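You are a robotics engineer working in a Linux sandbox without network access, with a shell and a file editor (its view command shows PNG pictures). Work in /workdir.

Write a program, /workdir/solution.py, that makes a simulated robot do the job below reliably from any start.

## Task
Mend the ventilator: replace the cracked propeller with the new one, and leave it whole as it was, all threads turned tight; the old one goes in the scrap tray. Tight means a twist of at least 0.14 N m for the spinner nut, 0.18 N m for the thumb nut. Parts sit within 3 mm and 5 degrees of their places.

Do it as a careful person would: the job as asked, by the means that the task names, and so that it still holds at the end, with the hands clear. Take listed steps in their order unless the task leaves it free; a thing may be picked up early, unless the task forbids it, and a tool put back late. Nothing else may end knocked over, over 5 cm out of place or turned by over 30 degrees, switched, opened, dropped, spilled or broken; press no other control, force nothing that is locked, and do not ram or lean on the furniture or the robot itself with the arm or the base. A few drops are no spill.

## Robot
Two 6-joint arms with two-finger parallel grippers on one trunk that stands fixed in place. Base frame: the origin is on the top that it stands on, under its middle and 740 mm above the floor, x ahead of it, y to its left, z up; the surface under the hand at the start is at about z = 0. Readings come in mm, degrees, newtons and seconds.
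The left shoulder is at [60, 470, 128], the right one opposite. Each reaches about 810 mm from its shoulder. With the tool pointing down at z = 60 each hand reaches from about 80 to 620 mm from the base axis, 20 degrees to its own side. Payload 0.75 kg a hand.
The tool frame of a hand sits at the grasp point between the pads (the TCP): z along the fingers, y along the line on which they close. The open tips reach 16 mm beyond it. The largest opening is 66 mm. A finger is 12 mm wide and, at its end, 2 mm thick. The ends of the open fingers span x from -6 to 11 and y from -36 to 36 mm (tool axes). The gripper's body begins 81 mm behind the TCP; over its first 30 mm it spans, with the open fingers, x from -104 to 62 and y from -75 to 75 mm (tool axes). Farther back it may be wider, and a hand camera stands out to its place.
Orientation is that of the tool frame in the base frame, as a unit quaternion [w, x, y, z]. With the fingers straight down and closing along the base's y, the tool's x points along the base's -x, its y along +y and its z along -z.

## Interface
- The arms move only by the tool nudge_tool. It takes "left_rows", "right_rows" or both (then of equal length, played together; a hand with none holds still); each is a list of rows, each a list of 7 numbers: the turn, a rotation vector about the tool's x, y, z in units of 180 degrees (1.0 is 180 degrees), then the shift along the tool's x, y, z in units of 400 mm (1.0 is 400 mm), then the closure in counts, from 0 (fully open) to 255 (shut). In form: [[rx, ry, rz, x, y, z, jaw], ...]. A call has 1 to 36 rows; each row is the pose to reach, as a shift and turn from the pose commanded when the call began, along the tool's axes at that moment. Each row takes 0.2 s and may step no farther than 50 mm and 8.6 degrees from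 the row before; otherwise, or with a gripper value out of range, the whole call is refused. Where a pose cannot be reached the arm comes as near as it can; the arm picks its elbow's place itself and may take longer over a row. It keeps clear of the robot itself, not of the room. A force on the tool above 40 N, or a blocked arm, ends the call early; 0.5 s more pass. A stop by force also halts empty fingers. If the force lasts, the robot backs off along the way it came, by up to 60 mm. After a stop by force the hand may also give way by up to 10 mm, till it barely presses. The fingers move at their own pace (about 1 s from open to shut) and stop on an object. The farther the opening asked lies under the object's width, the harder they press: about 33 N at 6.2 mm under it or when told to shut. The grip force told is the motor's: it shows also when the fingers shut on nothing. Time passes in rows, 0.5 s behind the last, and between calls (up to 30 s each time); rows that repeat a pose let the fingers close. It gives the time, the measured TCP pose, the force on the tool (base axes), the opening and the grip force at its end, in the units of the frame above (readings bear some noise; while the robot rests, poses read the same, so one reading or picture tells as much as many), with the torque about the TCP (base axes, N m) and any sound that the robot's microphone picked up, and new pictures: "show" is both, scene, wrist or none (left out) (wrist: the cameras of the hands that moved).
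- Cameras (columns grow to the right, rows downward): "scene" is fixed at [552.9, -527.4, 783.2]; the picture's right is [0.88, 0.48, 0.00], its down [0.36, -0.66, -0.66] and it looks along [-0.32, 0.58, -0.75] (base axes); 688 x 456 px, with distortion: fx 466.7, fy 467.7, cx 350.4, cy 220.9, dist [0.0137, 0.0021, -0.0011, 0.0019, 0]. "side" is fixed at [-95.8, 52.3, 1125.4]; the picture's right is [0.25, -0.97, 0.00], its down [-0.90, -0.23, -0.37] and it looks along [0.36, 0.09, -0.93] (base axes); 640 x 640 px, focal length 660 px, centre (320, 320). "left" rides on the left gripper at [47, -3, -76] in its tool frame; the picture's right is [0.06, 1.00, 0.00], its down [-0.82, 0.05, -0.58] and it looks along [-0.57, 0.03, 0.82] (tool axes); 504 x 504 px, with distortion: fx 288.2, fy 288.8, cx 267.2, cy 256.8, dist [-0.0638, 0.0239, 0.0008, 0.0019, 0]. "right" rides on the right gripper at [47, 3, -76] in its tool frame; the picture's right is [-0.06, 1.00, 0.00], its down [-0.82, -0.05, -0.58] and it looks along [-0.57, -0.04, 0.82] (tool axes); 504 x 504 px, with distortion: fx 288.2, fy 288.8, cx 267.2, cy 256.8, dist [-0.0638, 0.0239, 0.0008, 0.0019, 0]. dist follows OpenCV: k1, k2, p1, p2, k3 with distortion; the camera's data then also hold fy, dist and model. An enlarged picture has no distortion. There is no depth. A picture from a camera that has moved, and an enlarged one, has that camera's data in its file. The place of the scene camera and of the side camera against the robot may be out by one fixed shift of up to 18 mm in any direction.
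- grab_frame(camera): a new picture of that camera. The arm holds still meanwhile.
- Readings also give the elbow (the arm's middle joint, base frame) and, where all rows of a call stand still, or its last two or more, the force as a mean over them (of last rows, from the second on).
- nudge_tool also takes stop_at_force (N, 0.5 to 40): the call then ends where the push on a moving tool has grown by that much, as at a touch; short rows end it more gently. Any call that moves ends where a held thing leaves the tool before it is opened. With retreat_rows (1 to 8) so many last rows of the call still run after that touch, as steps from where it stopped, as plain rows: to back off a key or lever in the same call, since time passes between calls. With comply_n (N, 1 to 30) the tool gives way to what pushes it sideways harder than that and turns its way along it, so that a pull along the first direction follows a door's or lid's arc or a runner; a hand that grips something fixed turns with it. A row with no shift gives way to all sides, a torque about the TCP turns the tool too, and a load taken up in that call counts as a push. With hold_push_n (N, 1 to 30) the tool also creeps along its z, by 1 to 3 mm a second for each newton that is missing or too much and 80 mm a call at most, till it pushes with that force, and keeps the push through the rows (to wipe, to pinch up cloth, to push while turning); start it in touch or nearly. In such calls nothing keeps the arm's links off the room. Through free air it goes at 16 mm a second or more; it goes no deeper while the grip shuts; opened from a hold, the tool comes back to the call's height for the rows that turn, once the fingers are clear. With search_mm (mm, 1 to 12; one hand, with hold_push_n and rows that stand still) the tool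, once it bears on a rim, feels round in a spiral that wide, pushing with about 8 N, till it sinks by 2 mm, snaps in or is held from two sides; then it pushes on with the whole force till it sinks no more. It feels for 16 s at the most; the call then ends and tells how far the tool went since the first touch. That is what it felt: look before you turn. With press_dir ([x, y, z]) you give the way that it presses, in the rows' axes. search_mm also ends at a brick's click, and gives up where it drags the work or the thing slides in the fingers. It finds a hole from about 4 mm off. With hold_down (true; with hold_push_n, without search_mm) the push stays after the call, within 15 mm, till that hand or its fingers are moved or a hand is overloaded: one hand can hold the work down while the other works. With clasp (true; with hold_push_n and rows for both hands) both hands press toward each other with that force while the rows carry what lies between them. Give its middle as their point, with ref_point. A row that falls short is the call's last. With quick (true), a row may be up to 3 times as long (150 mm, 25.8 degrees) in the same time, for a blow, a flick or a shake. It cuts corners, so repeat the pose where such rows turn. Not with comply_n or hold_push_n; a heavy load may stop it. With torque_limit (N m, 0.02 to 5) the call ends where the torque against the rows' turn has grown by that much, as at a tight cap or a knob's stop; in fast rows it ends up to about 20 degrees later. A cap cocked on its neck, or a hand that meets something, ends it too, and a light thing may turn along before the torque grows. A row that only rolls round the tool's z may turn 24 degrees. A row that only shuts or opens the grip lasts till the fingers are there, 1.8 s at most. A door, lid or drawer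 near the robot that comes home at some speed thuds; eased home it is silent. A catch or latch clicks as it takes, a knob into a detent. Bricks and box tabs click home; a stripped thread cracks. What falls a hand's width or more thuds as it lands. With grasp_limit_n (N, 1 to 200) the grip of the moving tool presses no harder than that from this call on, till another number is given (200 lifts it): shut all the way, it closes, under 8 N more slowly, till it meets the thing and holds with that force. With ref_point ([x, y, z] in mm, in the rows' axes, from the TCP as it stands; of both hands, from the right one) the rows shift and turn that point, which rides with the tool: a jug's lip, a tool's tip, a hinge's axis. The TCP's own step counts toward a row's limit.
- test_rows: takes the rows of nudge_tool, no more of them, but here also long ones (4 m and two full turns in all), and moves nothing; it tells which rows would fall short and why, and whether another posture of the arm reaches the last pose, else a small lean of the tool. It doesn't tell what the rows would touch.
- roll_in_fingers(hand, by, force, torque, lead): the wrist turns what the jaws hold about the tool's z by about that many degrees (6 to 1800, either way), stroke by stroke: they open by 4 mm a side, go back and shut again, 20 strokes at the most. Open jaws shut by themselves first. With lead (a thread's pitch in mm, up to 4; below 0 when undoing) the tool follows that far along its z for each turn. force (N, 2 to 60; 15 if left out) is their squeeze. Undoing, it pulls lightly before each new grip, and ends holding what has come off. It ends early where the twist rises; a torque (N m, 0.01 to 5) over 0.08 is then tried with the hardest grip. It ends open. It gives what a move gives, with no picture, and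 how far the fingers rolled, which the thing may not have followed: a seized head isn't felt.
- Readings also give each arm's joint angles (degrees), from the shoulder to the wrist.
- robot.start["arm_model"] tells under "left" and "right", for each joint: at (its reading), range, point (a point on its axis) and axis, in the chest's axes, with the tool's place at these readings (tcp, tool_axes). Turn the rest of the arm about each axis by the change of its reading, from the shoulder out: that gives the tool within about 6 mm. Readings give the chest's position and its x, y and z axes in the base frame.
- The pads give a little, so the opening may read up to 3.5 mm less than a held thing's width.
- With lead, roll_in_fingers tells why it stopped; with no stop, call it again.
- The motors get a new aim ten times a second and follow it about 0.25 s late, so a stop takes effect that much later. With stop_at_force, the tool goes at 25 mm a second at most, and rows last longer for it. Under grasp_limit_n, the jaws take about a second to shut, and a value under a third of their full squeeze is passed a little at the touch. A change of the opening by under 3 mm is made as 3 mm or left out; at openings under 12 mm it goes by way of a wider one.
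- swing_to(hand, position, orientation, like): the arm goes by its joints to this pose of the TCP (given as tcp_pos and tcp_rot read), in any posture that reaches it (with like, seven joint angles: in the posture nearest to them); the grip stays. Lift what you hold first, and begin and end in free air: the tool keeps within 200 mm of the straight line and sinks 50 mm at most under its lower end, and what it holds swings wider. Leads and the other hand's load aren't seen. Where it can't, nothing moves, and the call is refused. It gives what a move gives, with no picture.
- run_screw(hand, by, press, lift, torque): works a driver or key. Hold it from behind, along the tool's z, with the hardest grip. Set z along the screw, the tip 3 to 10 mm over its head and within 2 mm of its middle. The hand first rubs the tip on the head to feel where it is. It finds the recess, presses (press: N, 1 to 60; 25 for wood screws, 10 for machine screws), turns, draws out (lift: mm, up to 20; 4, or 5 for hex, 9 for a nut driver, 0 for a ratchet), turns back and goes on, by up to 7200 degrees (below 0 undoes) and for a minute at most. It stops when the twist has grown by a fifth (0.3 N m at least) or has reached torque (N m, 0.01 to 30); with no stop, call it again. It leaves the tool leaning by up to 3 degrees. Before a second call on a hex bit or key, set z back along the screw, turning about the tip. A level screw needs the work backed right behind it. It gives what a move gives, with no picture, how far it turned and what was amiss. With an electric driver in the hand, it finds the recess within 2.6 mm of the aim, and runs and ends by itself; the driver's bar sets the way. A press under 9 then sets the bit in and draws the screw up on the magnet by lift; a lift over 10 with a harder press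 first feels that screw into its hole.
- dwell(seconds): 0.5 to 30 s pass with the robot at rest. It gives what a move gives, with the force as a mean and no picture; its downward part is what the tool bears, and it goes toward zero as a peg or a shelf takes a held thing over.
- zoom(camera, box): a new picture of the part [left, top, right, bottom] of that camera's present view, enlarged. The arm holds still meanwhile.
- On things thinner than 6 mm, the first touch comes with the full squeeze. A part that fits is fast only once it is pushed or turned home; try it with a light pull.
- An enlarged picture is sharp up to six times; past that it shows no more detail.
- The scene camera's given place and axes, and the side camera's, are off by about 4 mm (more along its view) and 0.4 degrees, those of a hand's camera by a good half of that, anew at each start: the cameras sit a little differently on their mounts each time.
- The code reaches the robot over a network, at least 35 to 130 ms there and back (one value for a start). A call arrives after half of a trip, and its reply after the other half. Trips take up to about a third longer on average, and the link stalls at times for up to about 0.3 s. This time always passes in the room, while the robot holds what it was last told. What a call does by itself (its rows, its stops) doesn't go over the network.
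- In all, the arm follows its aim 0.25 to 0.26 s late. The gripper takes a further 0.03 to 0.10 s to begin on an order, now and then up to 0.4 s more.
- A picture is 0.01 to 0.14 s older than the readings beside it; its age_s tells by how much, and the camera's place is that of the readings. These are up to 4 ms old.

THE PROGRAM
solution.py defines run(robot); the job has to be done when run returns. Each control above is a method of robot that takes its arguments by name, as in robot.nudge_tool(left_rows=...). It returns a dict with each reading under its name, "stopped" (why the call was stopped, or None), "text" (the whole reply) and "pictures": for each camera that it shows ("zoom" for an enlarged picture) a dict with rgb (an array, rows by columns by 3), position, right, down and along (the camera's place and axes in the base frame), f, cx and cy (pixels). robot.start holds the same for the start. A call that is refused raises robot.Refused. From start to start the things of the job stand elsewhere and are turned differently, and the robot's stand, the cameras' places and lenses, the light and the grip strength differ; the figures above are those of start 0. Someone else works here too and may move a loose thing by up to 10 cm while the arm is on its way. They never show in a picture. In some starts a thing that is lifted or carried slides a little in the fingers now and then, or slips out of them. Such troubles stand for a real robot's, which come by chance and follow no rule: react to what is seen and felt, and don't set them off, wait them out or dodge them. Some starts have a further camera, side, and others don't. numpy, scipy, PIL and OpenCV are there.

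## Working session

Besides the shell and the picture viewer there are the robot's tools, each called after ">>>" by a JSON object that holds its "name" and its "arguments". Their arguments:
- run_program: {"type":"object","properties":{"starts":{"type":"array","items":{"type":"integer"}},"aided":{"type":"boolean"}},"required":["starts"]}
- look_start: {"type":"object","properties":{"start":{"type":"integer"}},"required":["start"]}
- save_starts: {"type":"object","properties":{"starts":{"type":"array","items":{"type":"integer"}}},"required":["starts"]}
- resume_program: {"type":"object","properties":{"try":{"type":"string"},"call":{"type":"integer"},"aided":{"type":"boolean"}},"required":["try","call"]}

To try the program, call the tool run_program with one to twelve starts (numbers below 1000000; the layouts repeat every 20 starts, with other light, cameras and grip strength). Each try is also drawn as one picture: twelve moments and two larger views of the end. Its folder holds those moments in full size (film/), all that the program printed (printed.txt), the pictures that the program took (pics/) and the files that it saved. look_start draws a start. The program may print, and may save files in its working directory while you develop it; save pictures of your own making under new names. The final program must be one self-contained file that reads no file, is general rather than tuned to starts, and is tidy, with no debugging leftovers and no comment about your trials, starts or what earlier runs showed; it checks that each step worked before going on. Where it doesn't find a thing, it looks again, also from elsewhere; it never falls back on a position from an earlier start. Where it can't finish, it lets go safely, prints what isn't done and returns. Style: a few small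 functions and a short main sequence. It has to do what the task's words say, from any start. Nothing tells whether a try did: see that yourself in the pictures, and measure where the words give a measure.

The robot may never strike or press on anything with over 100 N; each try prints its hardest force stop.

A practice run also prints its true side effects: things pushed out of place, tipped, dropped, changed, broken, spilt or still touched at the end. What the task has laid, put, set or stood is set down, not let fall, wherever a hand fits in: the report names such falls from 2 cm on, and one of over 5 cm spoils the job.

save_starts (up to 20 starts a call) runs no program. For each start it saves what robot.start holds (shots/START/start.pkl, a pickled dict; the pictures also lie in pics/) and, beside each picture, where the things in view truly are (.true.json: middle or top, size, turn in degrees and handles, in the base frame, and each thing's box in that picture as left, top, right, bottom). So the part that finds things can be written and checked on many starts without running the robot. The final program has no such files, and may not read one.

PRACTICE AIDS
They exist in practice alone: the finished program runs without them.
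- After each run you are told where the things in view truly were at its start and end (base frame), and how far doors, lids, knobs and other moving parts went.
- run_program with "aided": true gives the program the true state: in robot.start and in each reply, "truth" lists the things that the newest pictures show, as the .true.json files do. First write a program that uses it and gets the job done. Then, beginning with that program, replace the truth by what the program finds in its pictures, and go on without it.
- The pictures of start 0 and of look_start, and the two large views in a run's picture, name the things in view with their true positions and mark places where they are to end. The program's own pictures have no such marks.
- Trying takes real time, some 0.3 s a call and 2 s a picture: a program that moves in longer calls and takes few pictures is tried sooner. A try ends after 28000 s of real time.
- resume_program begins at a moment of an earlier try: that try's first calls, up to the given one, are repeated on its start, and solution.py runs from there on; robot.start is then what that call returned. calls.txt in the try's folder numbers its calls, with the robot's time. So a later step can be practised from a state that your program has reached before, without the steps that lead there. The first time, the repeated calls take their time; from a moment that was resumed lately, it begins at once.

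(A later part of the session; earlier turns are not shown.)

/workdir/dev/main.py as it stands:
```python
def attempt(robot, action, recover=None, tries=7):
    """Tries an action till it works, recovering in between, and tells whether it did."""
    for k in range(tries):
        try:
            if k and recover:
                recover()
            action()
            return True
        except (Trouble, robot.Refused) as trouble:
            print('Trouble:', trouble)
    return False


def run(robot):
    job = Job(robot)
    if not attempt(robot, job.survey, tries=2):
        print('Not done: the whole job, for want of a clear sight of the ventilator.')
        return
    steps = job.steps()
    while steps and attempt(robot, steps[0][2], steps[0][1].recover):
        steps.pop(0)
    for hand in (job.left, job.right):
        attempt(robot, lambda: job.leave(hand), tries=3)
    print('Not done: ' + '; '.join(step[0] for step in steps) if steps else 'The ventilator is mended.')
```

```bash
cd /workdir && cat dev/mk.sh && wc -l dev/lib.py dev/job.py dev/main.py && cat dev/lib.py
```

```text
#!/bin/bash
# mk.sh experiment.py [checkpoint file]   |   mk.sh final
cd /workdir
if [ "$1" = final ]; then cat dev/lib.py dev/job.py dev/main.py > solution.py
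else { cat dev/lib.py dev/job.py dev/main.py dev/dbg.py; if [ -n "$2" ]; then echo "STATE='$(cat $2)'"; else echo "STATE=None"; fi; cat dev/$1; } > solution.py; fi
python3 -c "import ast;ast.parse(open('/workdir/solution.py').read())"
  560 dev/lib.py
  399 dev/job.py
   24 dev/main.py
  983 total
"""Mends the ventilator: swaps the cracked propeller for the new one and closes it up again.

Lengths are in mm, angles in degrees. Things are found by fitting their edges to the hand cameras' pictures. Each arm
first calibrates its joints on the louvre panel. The left hand works the nuts and the panel, the right one the propellers.
"""
import cv2
import numpy as np
from scipy import ndimage
from scipy.optimize import least_squares
from scipy.spatial.transform import Rotation

UP = np.array([0.0, 0.0, 1.0])
DOWN = np.diag([-1.0, 1.0, -1.0])


class Trouble(Exception):
    """A step did not work out."""


# ---------------------------------------------------------------- geometry

def turn(rotvec):
    return Rotation.from_rotvec(rotvec, degrees=True).as_matrix()


def turn_of(R):
    return Rotation.from_matrix(R).as_rotvec(degrees=True)


def unit(v):
    return v / np.linalg.norm(v, axis=-1, keepdims=True)


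def apart(a, b):
    """Distance between two points as seen from above."""
    return float(np.hypot(a[0] - b[0], a[1] - b[1]))


def bearing(way):
    return np.degrees(np.arctan2(way[1], way[0]))


def raised(point, z):
    return np.array([point[0], point[1], z], float)


def leaning(yaw, lean):
    """A tool that points down and by `lean` toward the bearing `yaw`, with its camera on the other side."""
    return turn(yaw * UP) @ turn((0, -lean, 0)) @ DOWN


class Pose:
    def __init__(self, p=(0, 0, 0), R=np.eye(3)):
        self.p, self.R = np.array(p, float), R

    def __call__(self, points):
        return np.asarray(points, float) @ self.R.T + self.p

    def __matmul__(self, other):
        return Pose(self(other.p), self.R @ other.R)

    def inverse(self):
        return Pose(-self.p @ self.R, self.R.T)

    def moved(self, shift=(0, 0, 0), rotvec=(0, 0, 0)):
        return Pose(self.p + shift, turn(rotvec) @ self.R)

    def levelled(self, z):
        return Pose(raised(self.p, z), turn(bearing(self.R[:, 0]) * UP))

    def near(self, other, distance, angle):
        return apart(self.p, other.p) < distance and np.linalg.norm(turn_of(self.R @ other.R.T)) < angle

    @property
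    def tilt(self):
        return np.degrees(np.arccos(min(abs(self.R[2, 2]), 1)))


# ---------------------------------------------------------------- shapes
# An edge is sampled in rows of nine: the point, the edge's direction and the way to its brighter side.

def line(a, b, bright, n):
    a, b = np.array(a, float), np.array(b, float)
    t = (np.arange(n)[:, None] + 0.5) / n
    return np.c_[a + t * (b - a), np.tile(unit(b - a), (n, 1)), np.tile(bright, (n, 1))]


def rectangle(x0, x1, y, z, inside, n):
    return np.vstack([line((x0, -y, z), (x0, y, z), (inside, 0, 0), n), line((x1, -y, z), (x1, y, z), (-inside, 0, 0), n),
                      line((x0, -y, z), (x1, -y, z), (0, inside, 0), n), line((x0, y, z), (x1, y, z), (0, -inside, 0), n)])


def circle(radius, z, inside, n):
    a = np.arange(n) * 2 * np.pi / n
    c, s, o = np.cos(a), np.sin(a), np.zeros(n)
    return np.c_[radius * c, radius * s, z + o, -s, c, o, -inside * c, -inside * s, o]


def lathed(profile):
    """All edges that may form the outline of a bright round thing with this profile of radii and heights."""
    sides = np.vstack([line((r0, 0, z0), (r1, 0, z1), UP, int(z1 - z0) // 3) for (r0, z0), (r1, z1) in zip(profile, profile[1:]) if z0 >= 3])
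    edges = np.vstack([circle(r, z, 1, 48) for r, z in profile]
                      + [(sides.reshape(-1, 3) @ turn(7.5 * k * UP)).reshape(-1, 9) for k in range(48)])
    edges[:, 6:] = unit(profile[-1][1] / 2 * UP - edges[:, :3])
    return edges


def propeller_edges():
    rim = np.array([(19.8, 6.4, 3.6), (39.2, 14.6, 3.9), (57.4, 25.1, 3.8), (60.3, 36.8, 5.8), (56.8, 47.2, 7.8),
                    (45.4, 59.0, 11.0), (30.7, 67.5, 14.4), (17.3, 68.8, 16.9), (6.8, 62.5, 18.9), (9.5, 53.2, 18.4),
                    (10.8, 43.6, 18.5), (10.4, 32.0, 18.4), (8.0, 20.1, 18.6)])
    blade = np.vstack([line(a, b, unit(np.cross(UP, b - a)), 3) for a, b in zip(rim, rim[1:])]).reshape(-1, 3)
    blades = [(blade @ turn(72 * k * UP).T).reshape(-1, 9) for k in range(5)]
    return np.vstack(blades + [circle(19, 32, 1, 40), circle(4.45, 32, -1, 16)])


class Shape:
    """Edges of a thing, the mixes of red, green and blue in which it stands out, and boxes that hide some edges.

    The edges in `outline` count only where they form it. The first `rough` edges lead a fit till it is close.
    `tilts` are the angles at which the thing can come to rest.
    """

    def __init__(self, edges, tints=((0.5, 0.3, 0.2),), solids=(), outline=(), rough=None, yaws=(0,), tilts=(0,), least=60):
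        self.edges, self.rounded = np.vstack([*outline, edges]), len(outline)
        self.tints, self.solids, self.rough = np.float32(tints), solids, rough or len(self.edges)
        self.yaws, self.tilts, self.least = yaws, tilts, least

    def resting(self, tilt):
        """The poses of the thing lying at that tilt on a surface."""
        if tilt == 0:
            return [Pose(R=turn(yaw * UP)) for yaw in self.yaws]
        R = turn((0, tilt, 0))
        points = self.edges[:, :3] @ R.T
        rest = Pose(-raised(points.mean(0), points[:, 2].min()), R)
        return [Pose(R=turn(yaw * UP)) @ rest for yaw in range(0, 360 if tilt < 180 else 1, 30)]


FINGERS = Shape(np.vstack([edge for s in (-1, 1) for edge in (
    line((7.7, s * 32.9, 15.55), (-0.3, s * 32.9, 15.55), (0, -s, 0), 10),
    line((-2.37, s * 33.19, 12.55), (-11.72, s * 35.7, -14.45), (-1, 0, 0), 12),
    line((9.3, s * 35.63, 12.55), (14.34, s * 48.73, -14.45), (1, 0, 0), 12))]), least=45)
FINGER_OUTLINE = np.array([(-0.3, 0, 15.6), (7.7, 0, 15.6), (14.3, 15.7, -14.5), (17.5, 24, -31.5), (26.5, 36, -44.5),
                           (24, 70, -44.5), (-25, 70, -62), (-13, 4, -62), (-11.7, 2.7, -14.5)])
PANEL = Shape(np.vstack([rectangle(-127, 102, 102, 5, 1, 40), rectangle(-76, 76, 76, 21, 1, 25), rectangle(-72, 72, 72, 21, -1, 25)]
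                        + [line((x + 2 * s, -70, 20.4), (x + 2 * s, 70, 20.4), (-s, 0, 0), 8)
                           for x in range(-54, 55, 18) for s in (-1, 1)]),
              solids=[((-73, -73, 5), (73, 73, 17)), ((-29, -8, 21), (29, 8, 42)), ((-121, -14, 5.5), (-93, 14, 27))],
              rough=160, yaws=range(-30, 31, 5), least=70)
THUMB_NUT = Shape(np.vstack([circle(3.3, z, -1, 32) for z in (0, 20)]), [(0.5, 0, -1)], [((-9, -9, -0.3), (9, 9, 20.3))],
                  lathed([(7.2, 0), (13.35, 7), (13.35, 19.1), (12.7, 20)]), tilts=(0, 46, 90, 180), least=22)
SPINNER = Shape(circle(4.25, 0, -1, 32), [(1.5, -1.2, 0), (-0.6, 0, 1.8)], [((-9, -9, -0.3), (9, 9, 25))],
                lathed([(15.9, 0), (16, 3), (15.9, 17), (14.3, 21), (8.5, 24), (4.8, 25)]), tilts=(0, 90, 180), least=20)
BLADES = dict(edges=propeller_edges(), solids=[((-16, -16, 0), (16, 16, 31.5))], yaws=range(0, 72, 9), least=45)
NEW_PROPELLER = Shape(tints=[(-0.8, 0, 1)], **BLADES)
OLD_PROPELLER = Shape(tints=[(1, 0, -1.4), (-0.7, 2.2, -0.5)], **BLADES)
TRAY = Shape(rectangle(-90, 90, 90, 30, 1, 30), [(1, -1, 0)], yaws=range(-45, 45, 6), least=35)


def hidden(points, eye, solids):
    out, d = np.zeros(len(points), bool), eye - points + 1e-9
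    for low, high in solids:
        t0, t1 = (np.array(low) - points) / d, (np.array(high) - points) / d
        enter, leave = np.minimum(t0, t1).max(1), np.maximum(t0, t1).min(1)
        out |= (leave > np.maximum(enter, 0.005)) & (enter < 1)
    return out


# ---------------------------------------------------------------- pictures
# How freely a fit may shift and turn a shape.
FREE = (30, 30, 30, 30, 30, 30)
UPRIGHT = (30, 30, 30, 0.001, 0.001, 0.001)
STANDING = (30, 30, 0.001, 0.001, 0.001, 0.001)
LYING = (30, 30, 0.001, 0.001, 0.001, 100)
THREADED = (0.1, 0.1, 30, 0.001, 0.001, 0.001)


def sample(image, uv):
    return ndimage.map_coordinates(image, [uv[..., 1], uv[..., 0]], order=1, mode='nearest')


def best_of(fits):
    return max(filter(None, fits), key=lambda pose: pose.hits * pose.share, default=None)


class View:
    def __init__(self, picture):
        self.rgb = np.asarray(picture['rgb'])
        axes = np.array([picture['right'], picture['down'], picture['along']], float).T
        self.pose = Pose(picture['position'], Rotation.from_matrix(axes).as_matrix())
        self.f = np.array([picture['f'], picture.get('fy', picture['f'])], float)
        self.centre = np.array([picture['cx'], picture['cy']], float)
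        self.dist = np.array(picture.get('dist', np.zeros(5)), float)
        self.size = np.array(self.rgb.shape[1::-1])
        self.clear = np.ones(self.rgb.shape[:2], np.uint8)

    def blank(self, outline):
        corners = [np.int32(self.project(outline).round())]
        cv2.polylines(cv2.fillPoly(self.clear, corners, 0), corners, True, 0, 6)

    def image(self, shape, blur):
        return cv2.GaussianBlur((self.rgb.astype(np.float32) @ shape.tints.T).min(2), (0, 0), blur)

    def project(self, points):
        q = (points - self.pose.p) @ self.pose.R
        depth = np.maximum(q[..., 2], 1.0)
        x, y = np.clip(q[..., 0] / depth, -2, 2), np.clip(q[..., 1] / depth, -2, 2)
        k1, k2, p1, p2, k3 = self.dist
        r2 = x * x + y * y
        g = 1 + r2 * (k1 + r2 * (k2 + r2 * k3))
        return np.stack([x * g + 2 * p1 * x * y + p2 * (r2 + 2 * x * x),
                         y * g + 2 * p2 * x * y + p1 * (r2 + 2 * y * y)], -1) * self.f + self.centre

    def trace(self, shape, pose):
        """The shape's edges in the picture: pixels, their directions along and across, and which of them can show."""
        points, ways, bright = np.split(shape.edges, 3, 1)
        uv = self.project(pose(points))
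        along = unit(self.project(pose(points + 0.5 * ways)) - uv + 1e-9)
        across = along[:, ::-1] * [-1, 1]
        across *= np.sign(((self.project(pose(points + 0.5 * bright)) - uv) * across).sum(1, keepdims=True))
        shows = ~hidden(points, pose.inverse()(self.pose.p), shape.solids)
        if shape.rounded:
            inside = (uv * across).sum(1) - (across @ uv.T).min(1)
            shows[:shape.rounded] = inside[:shape.rounded] < 0.15
        return uv, along, across, shows

    def match(self, shape, pose, reach, image):
        """Looks across each edge for the nearest strong step in brightness."""
        uv, along, across, shows = self.trace(shape, pose)
        shows &= ((uv > 4) & (uv < self.size - 5)).all(1) & (sample(self.clear, uv) > 0)
        shows[shape.rough:] &= reach < 5
        s = np.arange(-reach - 1, reach + 1.1, 0.5)
        spots = uv[:, None] + across[:, None] * s[:, None]
        profile = np.mean([sample(image, spots + k * along[:, None]) for k in range(-2, 3)], 0)
        rise = profile[:, 2:] - profile[:, :-2]
        a, b, c, s = rise[:, :-2], rise[:, 1:-1], rise[:, 2:], s[2:-2]
        score = (b >= a) * (b > c) * (b > 3) * np.minimum(b, 25) * np.exp(-(s / reach) ** 2)
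        best = np.arange(len(uv)), score.argmax(1)
        offset = s[best[1]] + 0.25 * (a - c)[best] / np.minimum((a - 2 * b + c)[best], -1e-6)
        return shows, shows & (score[best] > 0), uv + across * offset[:, None], across

    def fit(self, shape, start, slack=FREE, reaches=(10, 6, 4, 3, 2, 2)):
        """The pose near `start` at which the shape's edges lie on the picture's, or None."""
        image, pose, x = self.image(shape, 0.7), start, np.zeros(6)
        for reach in reaches:
            shows, found, uv, across = self.match(shape, pose, reach, image)

            def misfit(x):
                off = self.project(start.moved(x[:3], x[3:])(shape.edges[found, :3])) - uv[found]
                return (off * across[found]).sum(1)

            def cost(x):
                r = misfit(x) * 5 / reach
                return np.r_[np.sign(r) * np.sqrt(np.log1p(r * r)) * reach / 5, x / slack]
            x = least_squares(cost, x, method='lm', max_nfev=100).x
            pose = start.moved(x[:3], x[3:])
        pose.hits = int((np.abs(misfit(x)) < (1.5 if shape.rounded else 0.8)).sum())
        pose.share = pose.hits / max(shows.sum(), 1)
        pose.match = np.exp(-misfit(x) ** 2).sum() / max(shows.sum(), 1)
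        return pose if pose.hits >= shape.least and pose.share > 0.5 else None

    def search(self, shape, around, span, tilt):
        """The likeliest poses of the shape, resting at that tilt up to `span` from `around`."""
        blur = 1.5 if shape.rounded else 3
        soft = self.image(shape, blur)
        slope = np.dstack([cv2.Sobel(soft, cv2.CV_32F, 1, 0), cv2.Sobel(soft, cv2.CV_32F, 0, 1)]) / 8
        slope *= (self.clear / (np.linalg.norm(slope, axis=2) + 3))[..., None]
        slope[[0, -1]] = slope[:, [0, -1]] = 0
        steps = np.arange(-span, span + 1, 1.6 * blur * np.linalg.norm(around.p - self.pose.p) / self.f[0])
        shifts = np.stack(np.meshgrid(steps, steps, [0]), -1).reshape(-1, 3)
        found = []
        for rest in shape.resting(tilt):
            pose = around @ rest
            _, _, across, shows = self.trace(shape, pose)
            score, some = np.zeros(len(shifts)), np.flatnonzero(shows)[::1 + shows.sum() // (45 if tilt else 90)]
            for k in some:
                u, v = np.clip(self.project(pose(shape.edges[k, :3]) + shifts).round().astype(int), 0, self.size - 1).T
                score += np.maximum(slope[v, u] @ across[k], 0) ** 2 / len(some)
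            for _ in range(2):
                best = score.argmax()
                found.append((score[best], pose.moved(shifts[best])))
                score[np.linalg.norm(shifts - shifts[best], axis=1) < 15] = 0
        return [pose for _, pose in sorted(found, key=lambda item: -item[0])[:4]]

    def find(self, shape, around, span):
        """The pose of the shape up to `span` from `around`, or None. A rounded one is sought on the table, any way up."""
        if shape.rounded:
            fits = [self.fit(shape, pose, LYING if tilt % 180 else STANDING, (5, 3, 2, 2))
                    for tilt in shape.tilts for pose in self.search(shape, around.levelled(0), span, tilt)]
            return max(filter(None, fits), key=lambda pose: pose.match, default=None)
        fits = [self.fit(shape, pose, FREE, (14, 10, 6, 4, 3, 2, 2)) for pose in self.search(shape, around, span, 0)]
        return best_of(pose for pose in fits if pose and pose.tilt < 12 and abs(pose.p[2] - around.p[2]) < 30)


# ---------------------------------------------------------------- arms

JOINTS = [0, 1, 3, 4, 5, 6]
STICTION = np.array([0.15, 1.0, 0.48, 0.2, 0.28, 0.2])
REACH = 580
WRIST = 200
FINGERTIP = np.array([0, 0, 16])
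CLEAR = 160


class Hand:
    """One arm. Its true joint angles are the readings `q` plus `error`; they trail the commanded `aim` by `sag` and friction.

    Each arm has a frame of its own, within a few centimetres of the base frame; `fan` is the ventilator's pose in it.
    """

    def __init__(self, robot, name):
        self.robot, self.name, self.jaw, self.fan = robot, name, 0, None
        self.load, self.load_width, self.held = None, 0, None
        model, chest = robot.start['arm_model'][name], np.array(robot.start['chest position'])
        self.zero, self.range = np.array(model['at'])[JOINTS], np.array(model['range'])[JOINTS]
        self.pivots = np.array(model['point'])[JOINTS] + chest
        self.axes = unit(np.array(model['axis'])[JOINTS])
        self.home = Pose(model['tcp'] + chest, Rotation.from_matrix(np.array(model['tool_axes']).T).as_matrix())
        self.shoulder = raised(self.pivots[0], self.pivots[1, 2])
        self.sense = float(np.sign(self.axes[5] @ self.home.R[:, 2]))
        self.read(robot.start)
        self.aim, self.sag, self.stiction = self.q.copy(), np.zeros(6), STICTION.copy()
        self.error, self.rise, self.lean = np.zeros(6), 0, 0
        self.mount = self.pose.inverse() @ View(robot.start['pictures'][name]).pose

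    def forward(self, q, tip=(0, 0, 0)):
        """The tool's pose, and how a degree of each joint shifts the point `tip` and turns the tool."""
        link, pivots, axes = Pose(), [], []
        for R, pivot, axis in zip(turn(self.axes * (q - self.zero)[:, None]), self.pivots, self.axes):
            pivots.append(link(pivot))
            axes.append(link.R @ axis)
            link = link @ Pose(pivot - R @ pivot, R)
        tool = link @ self.home
        return tool, np.vstack([np.radians(np.cross(axes, tool(tip) - pivots)).T, np.transpose(axes)])

    def truly(self, q, tip=(0, 0, 0)):
        tool, J = self.forward(q + self.error, tip)
        return Pose(tool.p + self.rise * UP, tool.R), J

    def solve(self, goal, q):
        """The readings near `q` at which the tool is truly at `goal`. A light pull keeps a straight wrist from flipping."""
        pull = np.diag([1e-4, 1e-4, 1e-4, 0.01, 1e-4, 1e-4])
        for _ in range(40):
            tool, J = self.truly(q)
            miss = np.r_[goal.p - tool.p, turn_of(goal.R @ tool.R.T)]
            step = np.linalg.solve(J.T @ J + pull, J.T @ miss - pull[3] * (q + self.error))
            q = q + step / max(1, np.abs(step).max() / 15)
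            if np.abs(step).max() < 0.002 and np.abs(miss).max() < 3 and (self.range[:, 0] < q).all() and (q < self.range[:, 1]).all():
                return q
        raise Trouble(f'the {self.name} arm cannot reach {goal.p.round()}')

    def reaches(self, pose):
        return np.linalg.norm(pose((0, 0, -WRIST)) - self.shoulder) < REACH

    def facing(self, point, lean=0, swing=0):
        """The tool turned away from the shoulder (and on by `swing`), its fingers leaning outward."""
        return leaning(bearing(point - self.shoulder) + swing, lean)

    def lookout(self, point, height, back=30, swing=0):
        """A pose within reach from which the camera has `point` in clear view."""
        R = self.facing(point, 0, swing)
        pose = Pose(raised(point, height) + back * R[:, 0], R)
        while not self.reaches(pose):
            pose = pose.moved(-5 * UP if pose.p[2] > CLEAR + 25 else 5 * unit(raised(self.shoulder - pose.p, 0)))
        return pose

    @property
    def pose(self):
        return self.truly(self.q)[0]

    @property
    def wrist(self):
        return self.q[5] * self.sense

    @property
    def foot(self):
        return self.pose(self.held.p)

    def read(self, reply):
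        name = self.name
        self.width, self.twist = reply[name + '_width'], reply[name + '_moment'][2]
        q = np.array(reply[name + '_joint angles'])[JOINTS]
        tool, J = self.forward(q)
        self.q = q + np.linalg.solve(J[:3].T @ J[:3] + 3 * np.eye(6), J[:3].T @ (reply[name + '_tcp_pos'] - tool.p))
        return reply

    def send(self, rows, aim, may_stop=False, **options):
        reply = self.read(self.robot.nudge_tool(**{self.name + '_rows': rows}, **options))
        if 'out of reach' in reply['text']:
            reply = self.swing(aim)
        stopped = reply['stopped']
        self.aim = self.q.copy() if stopped else aim
        if self.load and self.width < self.load_width - 6:
            part, self.load = self.load, None
            part.pose = (self.pose @ self.held).levelled(0)
            raise Trouble(f'the {part.name} slipped out of the fingers')
        if stopped and not may_stop:
            raise Trouble(f'the {self.name} arm was {stopped}')
        return stopped

    def swing(self, aim):
        """Goes by the joints, which gets through a straight wrist where rows give up."""
        goal, self.aim = self.forward(aim)[0], self.q.copy()
        return self.read(self.robot.swing_to(hand=self.name, position=goal.p.tolist(), like=np.insert(aim, 2, 0).tolist(),
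                                             orientation=np.roll(Rotation.from_matrix(goal.R).as_quat(), 1).tolist()))

    def play(self, aims, may_stop=False):
        for first in range(0, len(aims), 36):
            origin, part = self.forward(self.aim)[0].inverse(), aims[first:first + 36]
            steps = [origin @ self.forward(q)[0] for q in part]
            rows = [[*(turn_of(s.R) / 180).tolist(), *(s.p / 400).tolist(), self.jaw] for s in steps]
            if self.send(rows, part[-1], may_stop):
                break

    def move(self, goal, step=25, press=False, gain=0.4):
        """Goes straight to `goal`, leading each joint by its friction. With `press` the lead stays on."""
        here = self.pose
        shift, rotvec = goal.p - here.p, turn_of(goal.R @ here.R.T)
        n = int(np.ceil(max(np.linalg.norm(shift) / step, np.linalg.norm(rotvec) / 5, 1)))
        q, aims = self.q, []
        for k in np.arange(1, n + 1) / n:
            before, q = q, self.solve(here.moved(k * shift, k * rotvec), q)
            way = np.clip((q - before) / 0.06, -1, 1)
            aims.append(q + self.sag + self.stiction * way)
        self.play([(self.aim + aims[0]) / 2] + aims + [aims[-1], aims[-1]] + ([] if press else [q + self.sag]), press)
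        if not press:
            short = np.clip(q - self.q, -1, 1) * (0.7 if np.linalg.norm(shift) > 30 else gain)
            self.sag = self.sag + 0.7 * short
            self.stiction = np.clip(self.stiction + 0.3 * short * way, 0.5 * STICTION, 1.6 * STICTION)

    def travel(self, goal, height=CLEAR):
        """Up to `height`, across, and on to `goal`, with the wrist wound the right way round."""
        here, wrist = self.pose, self.sense * self.solve(goal, np.r_[self.q[:5], 0])[5]
        far = not here.near(goal, 15, 20)
        if far and here.p[2] < height - 10:
            self.move(Pose(raised(here.p, height), here.R))
        if abs(wrist - self.wrist) > 100:
            self.wind_to(wrist)
        if far and goal.p[2] < height - 10:
            self.move(Pose(raised(goal.p, height), goal.R))
        self.move(goal)

    def trim(self, point, tip=(0, 0, 0), within=0.6):
        """Brings the tool's point `tip` over `point` with the two joints that stick least."""
        for _ in range(6):
            tool, J = self.truly(self.q, tip)
            if apart(point, tool(tip)) < within:
                break
            lever, step = J[:2, [0, 4]], np.zeros(6)
            step[[0, 4]] = np.clip(np.linalg.solve(lever, (point - tool(tip))[:2]), -1.5, 1.5)
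            step[[0, 4]] *= np.abs(step[[0, 4]]) * np.linalg.norm(lever, axis=0) > 0.5 * within
            q = self.q + step
            aim = q + self.sag + self.stiction * np.sign(step)
            self.play([aim, aim, q + self.sag])
            self.sag = self.sag + 0.4 * np.clip(q - self.q, -0.5, 0.5) * (step != 0)

    def settle(self, goal, tip=(0, 0, 0), within=0.6):
        for _ in range(3):
            self.move(goal, 8, gain=0.7)
            if abs(self.pose.p[2] - goal.p[2]) < 1.5 and apart(self.pose.p, goal.p) < 2.5:
                break
        self.trim(goal(tip), tip, within)

    def dip(self, depth):
        """Presses the tool down by the shoulder alone, which keeps it from drifting sideways."""
        step = np.zeros(6)
        step[1] = -depth / self.truly(self.q)[1][2, 1]
        start = self.q + self.sag + self.stiction * np.sign(step)
        self.play([start + k * step for k in (0, 0.25, 0.5, 0.75, 1, 1, 1)], may_stop=True)

    def roll(self, degrees, step=23.5, **options):
        """Turns the tool about its fingers, clockwise as seen from the wrist."""
        n = int(np.ceil(abs(degrees) / step)) or 1
        angles = (degrees * np.arange(1, n + 1) / n + 180) % 360 - 180
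        rows = [[0, 0, float(a) / 180, 0, 0, 0, self.jaw] for a in angles]
        return self.send(rows, self.aim + [0, 0, 0, 0, 0, degrees * self.sense], bool(options), **options)

    def wind_to(self, angle, **options):
        return self.roll(angle - self.aim[5] * self.sense, **options)

    def relax(self):
        self.play([self.q + self.sag])

    def open(self, width=66):
        self.load, self.jaw = None, int(round(255 * (1 - width / 66)))
        self.play([self.aim])

    def close(self, part):
        self.jaw = 255
        self.play([self.aim])
        if not -8 < self.width - part.width < 4:
            raise Trouble(f'the fingers closed to {self.width} mm, not on the {part.name}')
        self.load, self.load_width, self.held = part, self.width, self.pose.inverse() @ part.pose

    def holding(self, point, R):
        """The tool's pose, turned much like `R`, that has the held part upright with its foot at `point`."""
        R = turn(np.degrees(np.cross(R @ self.held.R[:, 2], UP))) @ R
        return Pose(point - R @ self.held.p, R)

    def look(self):
        view = View(self.robot.grab_frame(camera=self.name)['pictures'][self.name])
        view.pose = self.pose @ self.mount
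        for side in (-1, 1):
            view.blank(self.pose((FINGER_OUTLINE + (0, self.width / 2, 0)) * (1, side, 1)))
        return view

    def seek(self, name, shape, around, height=200, span=160):
        """Looks for a thing from above `around` and then from the places round about."""
        for offset in ((0, 0), (-110, 0), (0, 110), (0, -110), (50, 0), (-110, 110), (-110, -110)):
            spot = around.moved((*offset, 0))
            if apart(spot.p, self.shoulder) > 200:
                self.travel(self.lookout(spot.p, height))
                seen = self.look().find(shape, spot, span)
                if seen:
                    return seen
        raise Trouble(f'the {name} is nowhere to be seen')

    def place_camera(self, spot):
        """Measures where the camera sits from the open fingertips in its picture, over some spot where they stand out."""
        for offset in ((0, 0, 0), (0, -40, 0), (-40, 40, 0), (40, 40, 0)):
            self.travel(self.lookout(spot + offset, 290), 270)
            view = self.look()
            view.pose, view.clear = self.mount, np.ones_like(view.clear)
            tips = best_of(view.fit(FINGERS, Pose(), UPRIGHT, (reach, 0.7 * reach, 8, 4, 2, 2)) for reach in (4, 10, 20, 30))
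            if tips:
                self.mount = tips.inverse() @ self.mount
                return
        raise Trouble(f'the {self.name} camera does not show its fingers')

    def calibrate(self, seat, guess):
        """Looks at the panel on its `seat` from several sides, to learn the arm's errors and the ventilator's pose."""
        self.fan = self.seek('ventilator', PANEL, guess @ Pose(seat), 290, 230).levelled(0)
        mount, sightings = self.mount, []
        for height, back, swing in ((280, 150, 0), (210, 90, -45), (185, 30, 0), (210, 90, 45), (185, 130, 15),
                                    (250, 60, -20), (250, 60, 30), (220, 110, -10)):
            self.travel(self.lookout(self.fan.p, height, back, swing))
            view = self.look()
            seen = view.find(PANEL, self.fan @ Pose(seat), 40)
            if seen and seen.hits > 270:
                sightings.append((self.q, view.pose.inverse() @ seen))
                self.explain(sightings, seat, mount)
            if len(sightings) == 5:
                break
        if len(sightings) < 3:
            raise Trouble(f'the {self.name} camera does not show the ventilator clearly')

    def explain(self, sightings, seat, mount):
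        """Takes on the joint errors, height, camera tilt and ventilator pose that agree best with the sightings."""
        fan, spread = self.fan, (0.3, 0.4, 3, 2, 4, 2, 0.3, 0.3, 100, 100, 20)

        def misfit(x):
            self.error, self.rise = np.r_[0, x[:5]], x[5]
            self.mount = Pose(FINGERTIP, turn((x[6], x[7], 0))) @ Pose(-FINGERTIP) @ mount
            self.fan = fan.moved((x[8], x[9], 0), x[10] * UP)
            offs = [(self.fan @ Pose(seat)).inverse() @ self.truly(q)[0] @ self.mount @ seen for q, seen in sightings]
            return np.r_[np.ravel([(off.p / 0.3, turn_of(off.R) / 0.1) for off in offs]), x / spread]
        near = least_squares(misfit, np.zeros(11), method='lm').x
        misfit(least_squares(misfit, near, loss='soft_l1', max_nfev=30).x)
```

```bash
cd /workdir && cat dev/job.py dev/main.py
```

```text
# ---------------------------------------------------------------- handling the parts

CARRY = 128
STROKE = 165
THREAD_TURNS = 6
ROLL_FRICTION = 0.05
GRIPPER = np.array([(x, y, z) for x0, x1, half, z in ((-2, 9, 36, 16), (-12, 15, 49, -14), (-22, 27, 70, -45), (-104, 62, 75, -81))
                    for x in np.linspace(x0, x1, 7) for y in np.linspace(-half, half, 7)])
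# Boxes that the gripper keeps out of: the housing, the grille, its handle, and the leaflet's side of the table.
OBSTACLES = np.array([[(-131, -106, -9), (106, 106, 94)], [(-80, -80, 0), (80, 80, 110)], [(-33, -12, 0), (33, 12, 131)],
                      [(70, 106, -9), (900, 900, 60)], [(100, 106, 0), (900, 900, 300)]])


class Part:
    """A part that `hand` takes `width` wide at its point `grip`, with the tool's point `pad`.

    `seat` is where its foot belongs on the ventilator, `entry` the height of the stud or shaft that it goes over, and
    `parking` where it may wait meanwhile. `fitted` tells whether it is on the ventilator.
    """
    pad = np.zeros(3)

    def __init__(self, name, hand, shape, width, grip, seat, entry, parking=()):
        self.name, self.hand, self.shape, self.width, self.grip = name, hand, shape, width, grip
        self.seat, self.entry = hand.fan @ Pose(seat), entry
        self.parking = [hand.fan((x, y, 0)) for x, y in parking]
        self.pose, self.fitted = self.seat, True

    def attitude(self, pose):
        """How the tool is turned to handle the part at `pose`."""
        return self.hand.fan.R @ DOWN

    def grasp(self, back=0, R=None):
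        R = self.attitude(self.pose) if R is None else R
        return Pose(self.pose(self.grip) - R @ self.pad - back * R[:, 2], R)

    def take(self):
        self.hand.open(self.width + 15)
        self.hand.settle(self.grasp(), self.pad)
        self.hand.close(self)

    def seek(self):
        return self.hand.seek(self.name, self.shape, self.pose)

    def approach(self):
        """Brings the open fingers just over the loose part, looking again there in case it has been moved."""
        hand = self.hand
        hand.open()
        self.pose = self.seek()
        for back in (70, 30, 30, 30, 30, 30):
            goal = self.grasp(back)
            hand.travel(goal)
            self.pose = hand.look().find(self.shape, self.pose, 25) or self.seek()
            if back == 30 and goal.near(self.grasp(back), 6, 12) and goal.near(hand.pose, 20, 12):
                return
        raise Trouble(f'the {self.name} does not stay where it is seen')

    def fetch(self):
        if self.hand.load is not self:
            self.approach()
            self.parking = self.parking or [self.pose.p]
            self.take()
            self.hand.move(self.hand.pose.moved(30 * UP), 10)
        self.check_hold()

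    def check_hold(self):
        """Measures how the part sits in the fingers, in which it may have slid down."""
        hand = self.hand
        view, known, slack = hand.look(), hand.pose @ hand.held, UPRIGHT if self.shape.rounded else FREE
        seen = best_of(view.fit(self.shape, known.moved(-slide * UP), slack) for slide in (0, 4, 8, 12))
        if seen:
            hand.held = hand.pose.inverse() @ seen

    def carry(self, foot, R):
        self.hand.travel(self.hand.holding(foot, R), self.hand.holding(CARRY * UP, R).p[2])
        self.check_hold()

    def lower(self, foot, R):
        """Presses the held part down toward `foot` and gives how far above that it stays."""
        self.hand.move(self.hand.holding(foot - 4 * UP, R), 5, press=True)
        return self.hand.foot[2] - foot[2]

    def let_go(self):
        hand = self.hand
        self.pose = (hand.pose @ hand.held).levelled(hand.foot[2])
        hand.relax()
        hand.open(self.width + 15)
        hand.move(hand.pose.moved(35 * UP), 12)

    def set_down(self, spots):
        for spot in spots:
            R = self.attitude(Pose(spot, self.seat.R))
            self.carry(spot + 35 * UP, R)
            if self.lower(spot, R) < 6:
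                self.let_go()
                self.pose = self.pose.levelled(spot[2])
                return
        raise Trouble(f'there is no room to set the {self.name} down')

    def aligned(self):
        """How the tool is turned to put the held part on its seat."""
        return self.attitude(self.seat)

    def slide_on(self, aim):
        """Lowers the part from just over its stud or shaft and tells whether it went on."""
        self.hand.dip(self.hand.foot[2] - self.entry + 8.5)
        return self.lower(raised(aim, self.entry - 6.5), self.aligned()) < 2.5 and self.lower(self.seat.p, self.aligned()) < 3

    def insert(self):
        """Sets the held part on its stud or shaft; where it catches, tries again a little to each side."""
        hand = self.hand
        self.carry(raised(self.seat.p, self.entry + 20), self.aligned())
        for radius, angle in [(0, 0), (0, 0)] + [(r, a + 25 * r) for r in (1.2, 2.4) for a in range(0, 360, 60)]:
            aim = self.seat.p + turn(angle * UP) @ (radius, 0, 0)
            hand.settle(hand.holding(raised(aim, self.entry + 4), self.aligned()), hand.held.p, 0.4)
            if self.slide_on(aim):
                self.fitted = True
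                return
            hand.move(hand.holding(raised(self.seat.p, self.entry + 10), self.aligned()), 8)
            self.check_hold()
        raise Trouble(f'the {self.name} does not go on')

    def on_seat(self, view):
        return view.find(self.shape, self.seat, 8)

    def sits(self, seen):
        return apart(seen.p, self.seat.p) < 3 and seen.p[2] - self.seat.p[2] < 2.5 and seen.tilt < 3

    def inspect(self):
        """Looks for the part at its seat and gives the pose that it is seen in there, or None."""
        self.hand.open()
        for back in (35, 60):
            goal = Pose(self.seat(self.grip), self.attitude(self.seat)) @ Pose(-self.pad - (0, 0, back))
            self.hand.travel(goal)
            seen = self.on_seat(self.hand.look())
            if seen:
                return seen
        return None

    def take_off(self):
        self.pose = self.inspect() or self.pose
        self.take()
        self.fitted = False
        self.hand.move(self.hand.pose.moved((self.entry + 14 - self.pose.p[2]) * UP), 6)

    def fasten(self):
        if self.hand.load:
            self.let_go()

    def remove(self):
        if self.fitted:
            self.take_off()
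        self.fetch()
        self.set_down(self.parking)

    def install(self):
        if not self.fitted:
            self.fetch()
            self.insert()
        self.fasten()
        seen = self.inspect()
        if not seen:
            raise Trouble(f'the {self.name} is not to be seen in its place')
        if not self.sits(seen):
            self.take_off()
            raise Trouble(f'the {self.name} did not sit right')

    def recover(self):
        """After a mishap: frees the hand from a fitted part, and looks whether the part is on the ventilator."""
        hand = self.hand
        hand.relax()
        if self.fitted or not hand.load:
            hand.open(min(self.width + 20, 66))
            hand.move(hand.pose.moved(max(min(CLEAR - hand.pose.p[2], 50), 0) * UP), 12)
            seen = self.inspect()
            self.pose, self.fitted = seen or self.pose, bool(seen)


class Panel(Part):
    def attitude(self, pose):
        return pose.R @ DOWN

    def aligned(self):
        return self.seat.R @ self.hand.held.R.T


class Propeller(Part):
    pad = np.array([3.5, 0, 10])

    def attitude(self, pose):
        return self.hand.facing(pose.p, self.hand.lean)


class Nut(Part):
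    """A part on a thread of that `pitch`, which it is `turns` short of having run down; it is tight at the twist `due`."""

    pad = np.array([0, 0, 10])

    def __init__(self, *part, pitch, due):
        super().__init__(*part)
        self.pitch, self.due, self.turns = pitch, due, 0
        self.bench = self.hand.fan((-10, 205, 0))

    def attitude(self, pose):
        """On the table, the way with most room round the fingers; aslant for a fallen nut that lies ready on the bench."""
        hand, top = self.hand, pose.R[:, 2]
        if pose.p[2] > 50:
            return super().attitude(pose)
        middle, outward = pose(self.grip), hand.facing(pose.p)
        if top[2] < 0.9 and apart(middle, self.bench) < 45 and (top[2] < -0.9 or unit(raised(top, 0)) @ outward[:, 0] > 0.87):
            return min((hand.facing(middle, 30) @ turn(roll * UP) for roll in (168, -168, 158, -158)), key=lambda R: abs(top @ R[:, 1]))
        yaws = bearing(top) + np.array([0, 180, 10, 190, 90, 270]) if abs(top[2]) < 0.9 else \
            bearing(hand.fan.R[:, 0]) + np.array([0, -90, 90, 180, -45, 45, -135, 135])
        ways = [leaning(yaw, lean) for yaw in yaws for lean in (0, 15, -15) if leaning(yaw, 0)[:, 0] @ outward[:, 0] > -0.975]
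        return min(ways, key=lambda R: self.crowding(Pose(middle - R @ self.pad, R)) - 0.5 * R[2, 2] ** 2)

    def crowding(self, tool):
        points = self.hand.fan.inverse()(tool(GRIPPER))[:, None]
        return ((points > OBSTACLES[:, 0]) & (points < OBSTACLES[:, 1])).all(2).sum()

    def fetch(self):
        """Picks the nut up straight; if it has fallen over or must be taken aslant, stands it on the bench first."""
        for _ in range(8):
            super().fetch()
            if self.hand.held.R[2, 2] < -0.99:
                return
            self.turn_over()
        raise Trouble(f'the {self.name} does not stand up')

    def turn_over(self):
        """Lays the held nut on the bench with its top toward the shoulder; taken from there, it is turned toward upright."""
        hand = self.hand
        R, top, height = hand.pose.R, hand.pose.R @ hand.held.R[:, 2], CLEAR
        if hand.pose.tilt > 22:
            R, height = hand.facing(self.bench, min(np.degrees(np.arccos(-top @ R[:, 2])), 51)), 60
        else:
            R = turn((bearing(hand.shoulder - self.bench) + 12 - bearing(top if abs(top[2]) < 0.9 else R[:, 0])) * UP) @ R
        points = (Pose(R=R) @ hand.held)(self.shape.edges[:, :3])
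        goal = Pose(self.bench - raised(points.mean(0), points[:, 2].min()), R)
        hand.travel(goal.moved(25 * UP), height)
        hand.move(goal.moved(-3 * UP), 5, press=True)
        self.let_go()

    def on_seat(self, view):
        return best_of(view.fit(self.shape, self.seat.moved(z * UP), THREADED, (5, 3, 2, 2)) for z in (0, 3, 6))

    def sits(self, seen):
        return super().sits(seen) and self.turns < 1

    def slide_on(self, aim):
        hand, self.turns = self.hand, THREAD_TURNS
        start = self.seat.p[2] + THREAD_TURNS * self.pitch
        hand.dip(hand.foot[2] - start + 2.5)
        return hand.foot[2] - start < 6 and self.lower(raised(aim, start), self.aligned()) < 1.8 and apart(hand.foot, self.seat.p) < 4

    def regrip(self, wrist):
        """Lets go of the nut, winds the wrist to `wrist` and takes the nut again."""
        hand = self.hand
        hand.relax()
        hand.open(self.width + 10)
        hand.wind_to(wrist)
        self.pose = self.seat.moved(np.clip(self.turns, 0, THREAD_TURNS) * self.pitch * UP)
        goal = self.grasp(R=hand.holding(self.pose.p, hand.pose.R).R)
        if abs(goal.p[2] - hand.pose.p[2]) > 2.5 or hand.pose.tilt > 1.5:
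            hand.settle(goal, within=1.2)
        hand.trim(goal.p, within=1.2)
        hand.close(self)

    def reach_for(self):
        if self.hand.load is not self:
            self.pose = self.seat.moved(np.clip(self.turns, 0, THREAD_TURNS) * self.pitch * UP)
            self.hand.travel(self.grasp(35))
            self.take()

    def take_off(self):
        """Unscrews the nut stroke by stroke, till it follows a light pull."""
        hand = self.hand
        self.reach_for()
        for _ in range(14):
            self.regrip(STROKE)
            hand.wind_to(-STROKE)
            self.turns += STROKE / 180
            if self.turns > THREAD_TURNS:
                before = hand.pose
                hand.move(before.moved(10 * UP), press=True)
                if hand.pose.p[2] - before.p[2] > 4.5:
                    self.fitted = False
                    hand.move(hand.holding(raised(self.seat.p, CARRY), before.R), 8)
                    return
        raise Trouble(f'the {self.name} does not come off')

    def fasten(self):
        """Runs the nut down stroke by stroke, the last turn slowly, and tightens it."""
        hand, idle = self.hand, [ROLL_FRICTION]
        self.reach_for()
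        hand.relax()
        hand.move(hand.pose.moved(-UP), press=True)
        for _ in range(12):
            before = hand.wrist
            stopped = hand.wind_to(STROKE, step=23.5 if self.turns > 1.2 else 9.6, torque_limit=0.1)
            self.turns -= (hand.wrist - before) / 360
            if not stopped:
                idle.append(hand.twist)
            elif self.tighten(np.median(idle)):
                self.turns = max(self.turns, 0)
                self.let_go()
                return
            self.regrip(-STROKE)
        raise Trouble(f'the {self.name} does not tighten')

    def tighten(self, idle):
        """Turns on in small steps till the twist is well over what is due, or the fingers slip at no less than that."""
        hand, twists = self.hand, []
        if hand.wrist > STROKE - 40:
            self.regrip(0)
        for _ in range(12):
            hand.roll(3)
            twists.append(hand.twist - idle)
            if len(twists) > 1 and np.mean(twists[-2:]) > 1.6 * self.due:
                return True
        return np.sort(twists)[-4:].mean() > 1.2 * self.due


# ---------------------------------------------------------------- the job

PANEL_SEAT = (0, 0, 85)
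LEFT_REST = np.array([170, 290, 0])
RIGHT_REST = np.array([190, -290, 0])


class Job:
    def __init__(self, robot):
        self.left, self.right = Hand(robot, 'left'), Hand(robot, 'right')

    def rest(self, hand):
        hand.travel(hand.lookout(LEFT_REST if hand is self.left else RIGHT_REST, 250))

    def leave(self, hand):
        """Lets go of what the hand still holds, where that is safe, and takes the hand out of the way."""
        part = hand.load
        if part and part.fitted:
            part.let_go()
        elif part:
            part.set_down(part.parking)
        self.rest(hand)

    def survey(self):
        """Calibrates both arms on the ventilator and lays out where its parts sit and may be parked."""
        left, right = self.left, self.right
        right.place_camera(RIGHT_REST)
        left.place_camera(np.array([200, 70, 0]))
        left.calibrate(PANEL_SEAT, Pose((250, 60, 0)))
        self.rest(left)
        right.calibrate(PANEL_SEAT, left.fan)
        self.rest(right)
        top = right.fan((0, 0, CLEAR + 5))
        right.lean = next((a for a in range(45) if right.reaches(Pose(top, right.facing(top, a)))), 45)
        aside = 200 - left.fan.p[1]
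        self.thumb = Nut('thumb nut', left, THUMB_NUT, 25.7, (0, 0, 11), (-107, 0, 90), 104, [(-95, 180), (-95, 230)], pitch=1, due=0.18)
        self.spinner = Nut('spinner nut', left, SPINNER, 30, (0, 0, 10.5), (0, 0, 70), 84, [(-10, 205), (-10, 255)], pitch=1.25, due=0.14)
        self.panel = Panel('louvre panel', left, PANEL, 13.5, (-7, 0, 38), PANEL_SEAT, 104, [(-265, aside), (-265, aside + 40)])
        self.old = Propeller('cracked propeller', right, OLD_PROPELLER, 37.5, (0, 0, 28.5), (0, 0, 38), 84)
        self.new = Propeller('new propeller', right, NEW_PROPELLER, 37.5, (0, 0, 28.5), (0, 0, 38), 84)
        self.new.pose, self.new.fitted = Pose((170, -170, 0)), False
        self.tray = right.fan.moved((60, -240, 0))

    def scrap(self):
        """Takes the cracked propeller off, noting where the shaft is, and lays it in the tray."""
        hand, old = self.right, self.old
        self.rest(self.left)
        if not hand.load:
            hand.open()
            self.tray = hand.seek('scrap tray', TRAY, self.tray, 230).levelled(0)
        old.parking = [self.tray((0, 0, 4))]
        if old.fitted:
            old.take_off()
            self.new.seat = old.pose
        old.fetch()
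        old.set_down(old.parking)
        hand.open()
        self.tray = hand.seek('scrap tray', TRAY, self.tray, 230).levelled(0)
        old.pose = hand.seek(old.name, old.shape, old.pose)
        if np.abs(self.tray.inverse()(old.pose.p)).max() > 20:
            raise Trouble('the cracked propeller is not in the tray')

    def renew(self):
        self.new.install()
        self.rest(self.right)

    def steps(self):
        return [('take the thumb nut off', self.thumb, self.thumb.remove),
                ('take the louvre panel off', self.panel, self.panel.remove),
                ('take the spinner nut off', self.spinner, self.spinner.remove),
                ('put the cracked propeller in the scrap tray', self.old, self.scrap),
                ('fit the new propeller', self.new, self.renew),
                ('screw the spinner nut on', self.spinner, self.spinner.install),
                ('put the louvre panel back', self.panel, self.panel.install),
                ('screw the thumb nut on', self.thumb, self.thumb.install)]


def attempt(robot, action, recover=None, tries=7):
    """Tries an action till it works, recovering in between, and tells whether it did."""
    for k in range(tries):
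        try:
            if k and recover:
                recover()
            action()
            return True
        except (Trouble, robot.Refused) as trouble:
            print('Trouble:', trouble)
    return False


def run(robot):
    job = Job(robot)
    if not attempt(robot, job.survey, tries=2):
        print('Not done: the whole job, for want of a clear sight of the ventilator.')
        return
    steps = job.steps()
    while steps and attempt(robot, steps[0][2], steps[0][1].recover):
        steps.pop(0)
    for hand in (job.left, job.right):
        attempt(robot, lambda: job.leave(hand), tries=3)
    print('Not done: ' + '; '.join(step[0] for step in steps) if steps else 'The ventilator is mended.')
```

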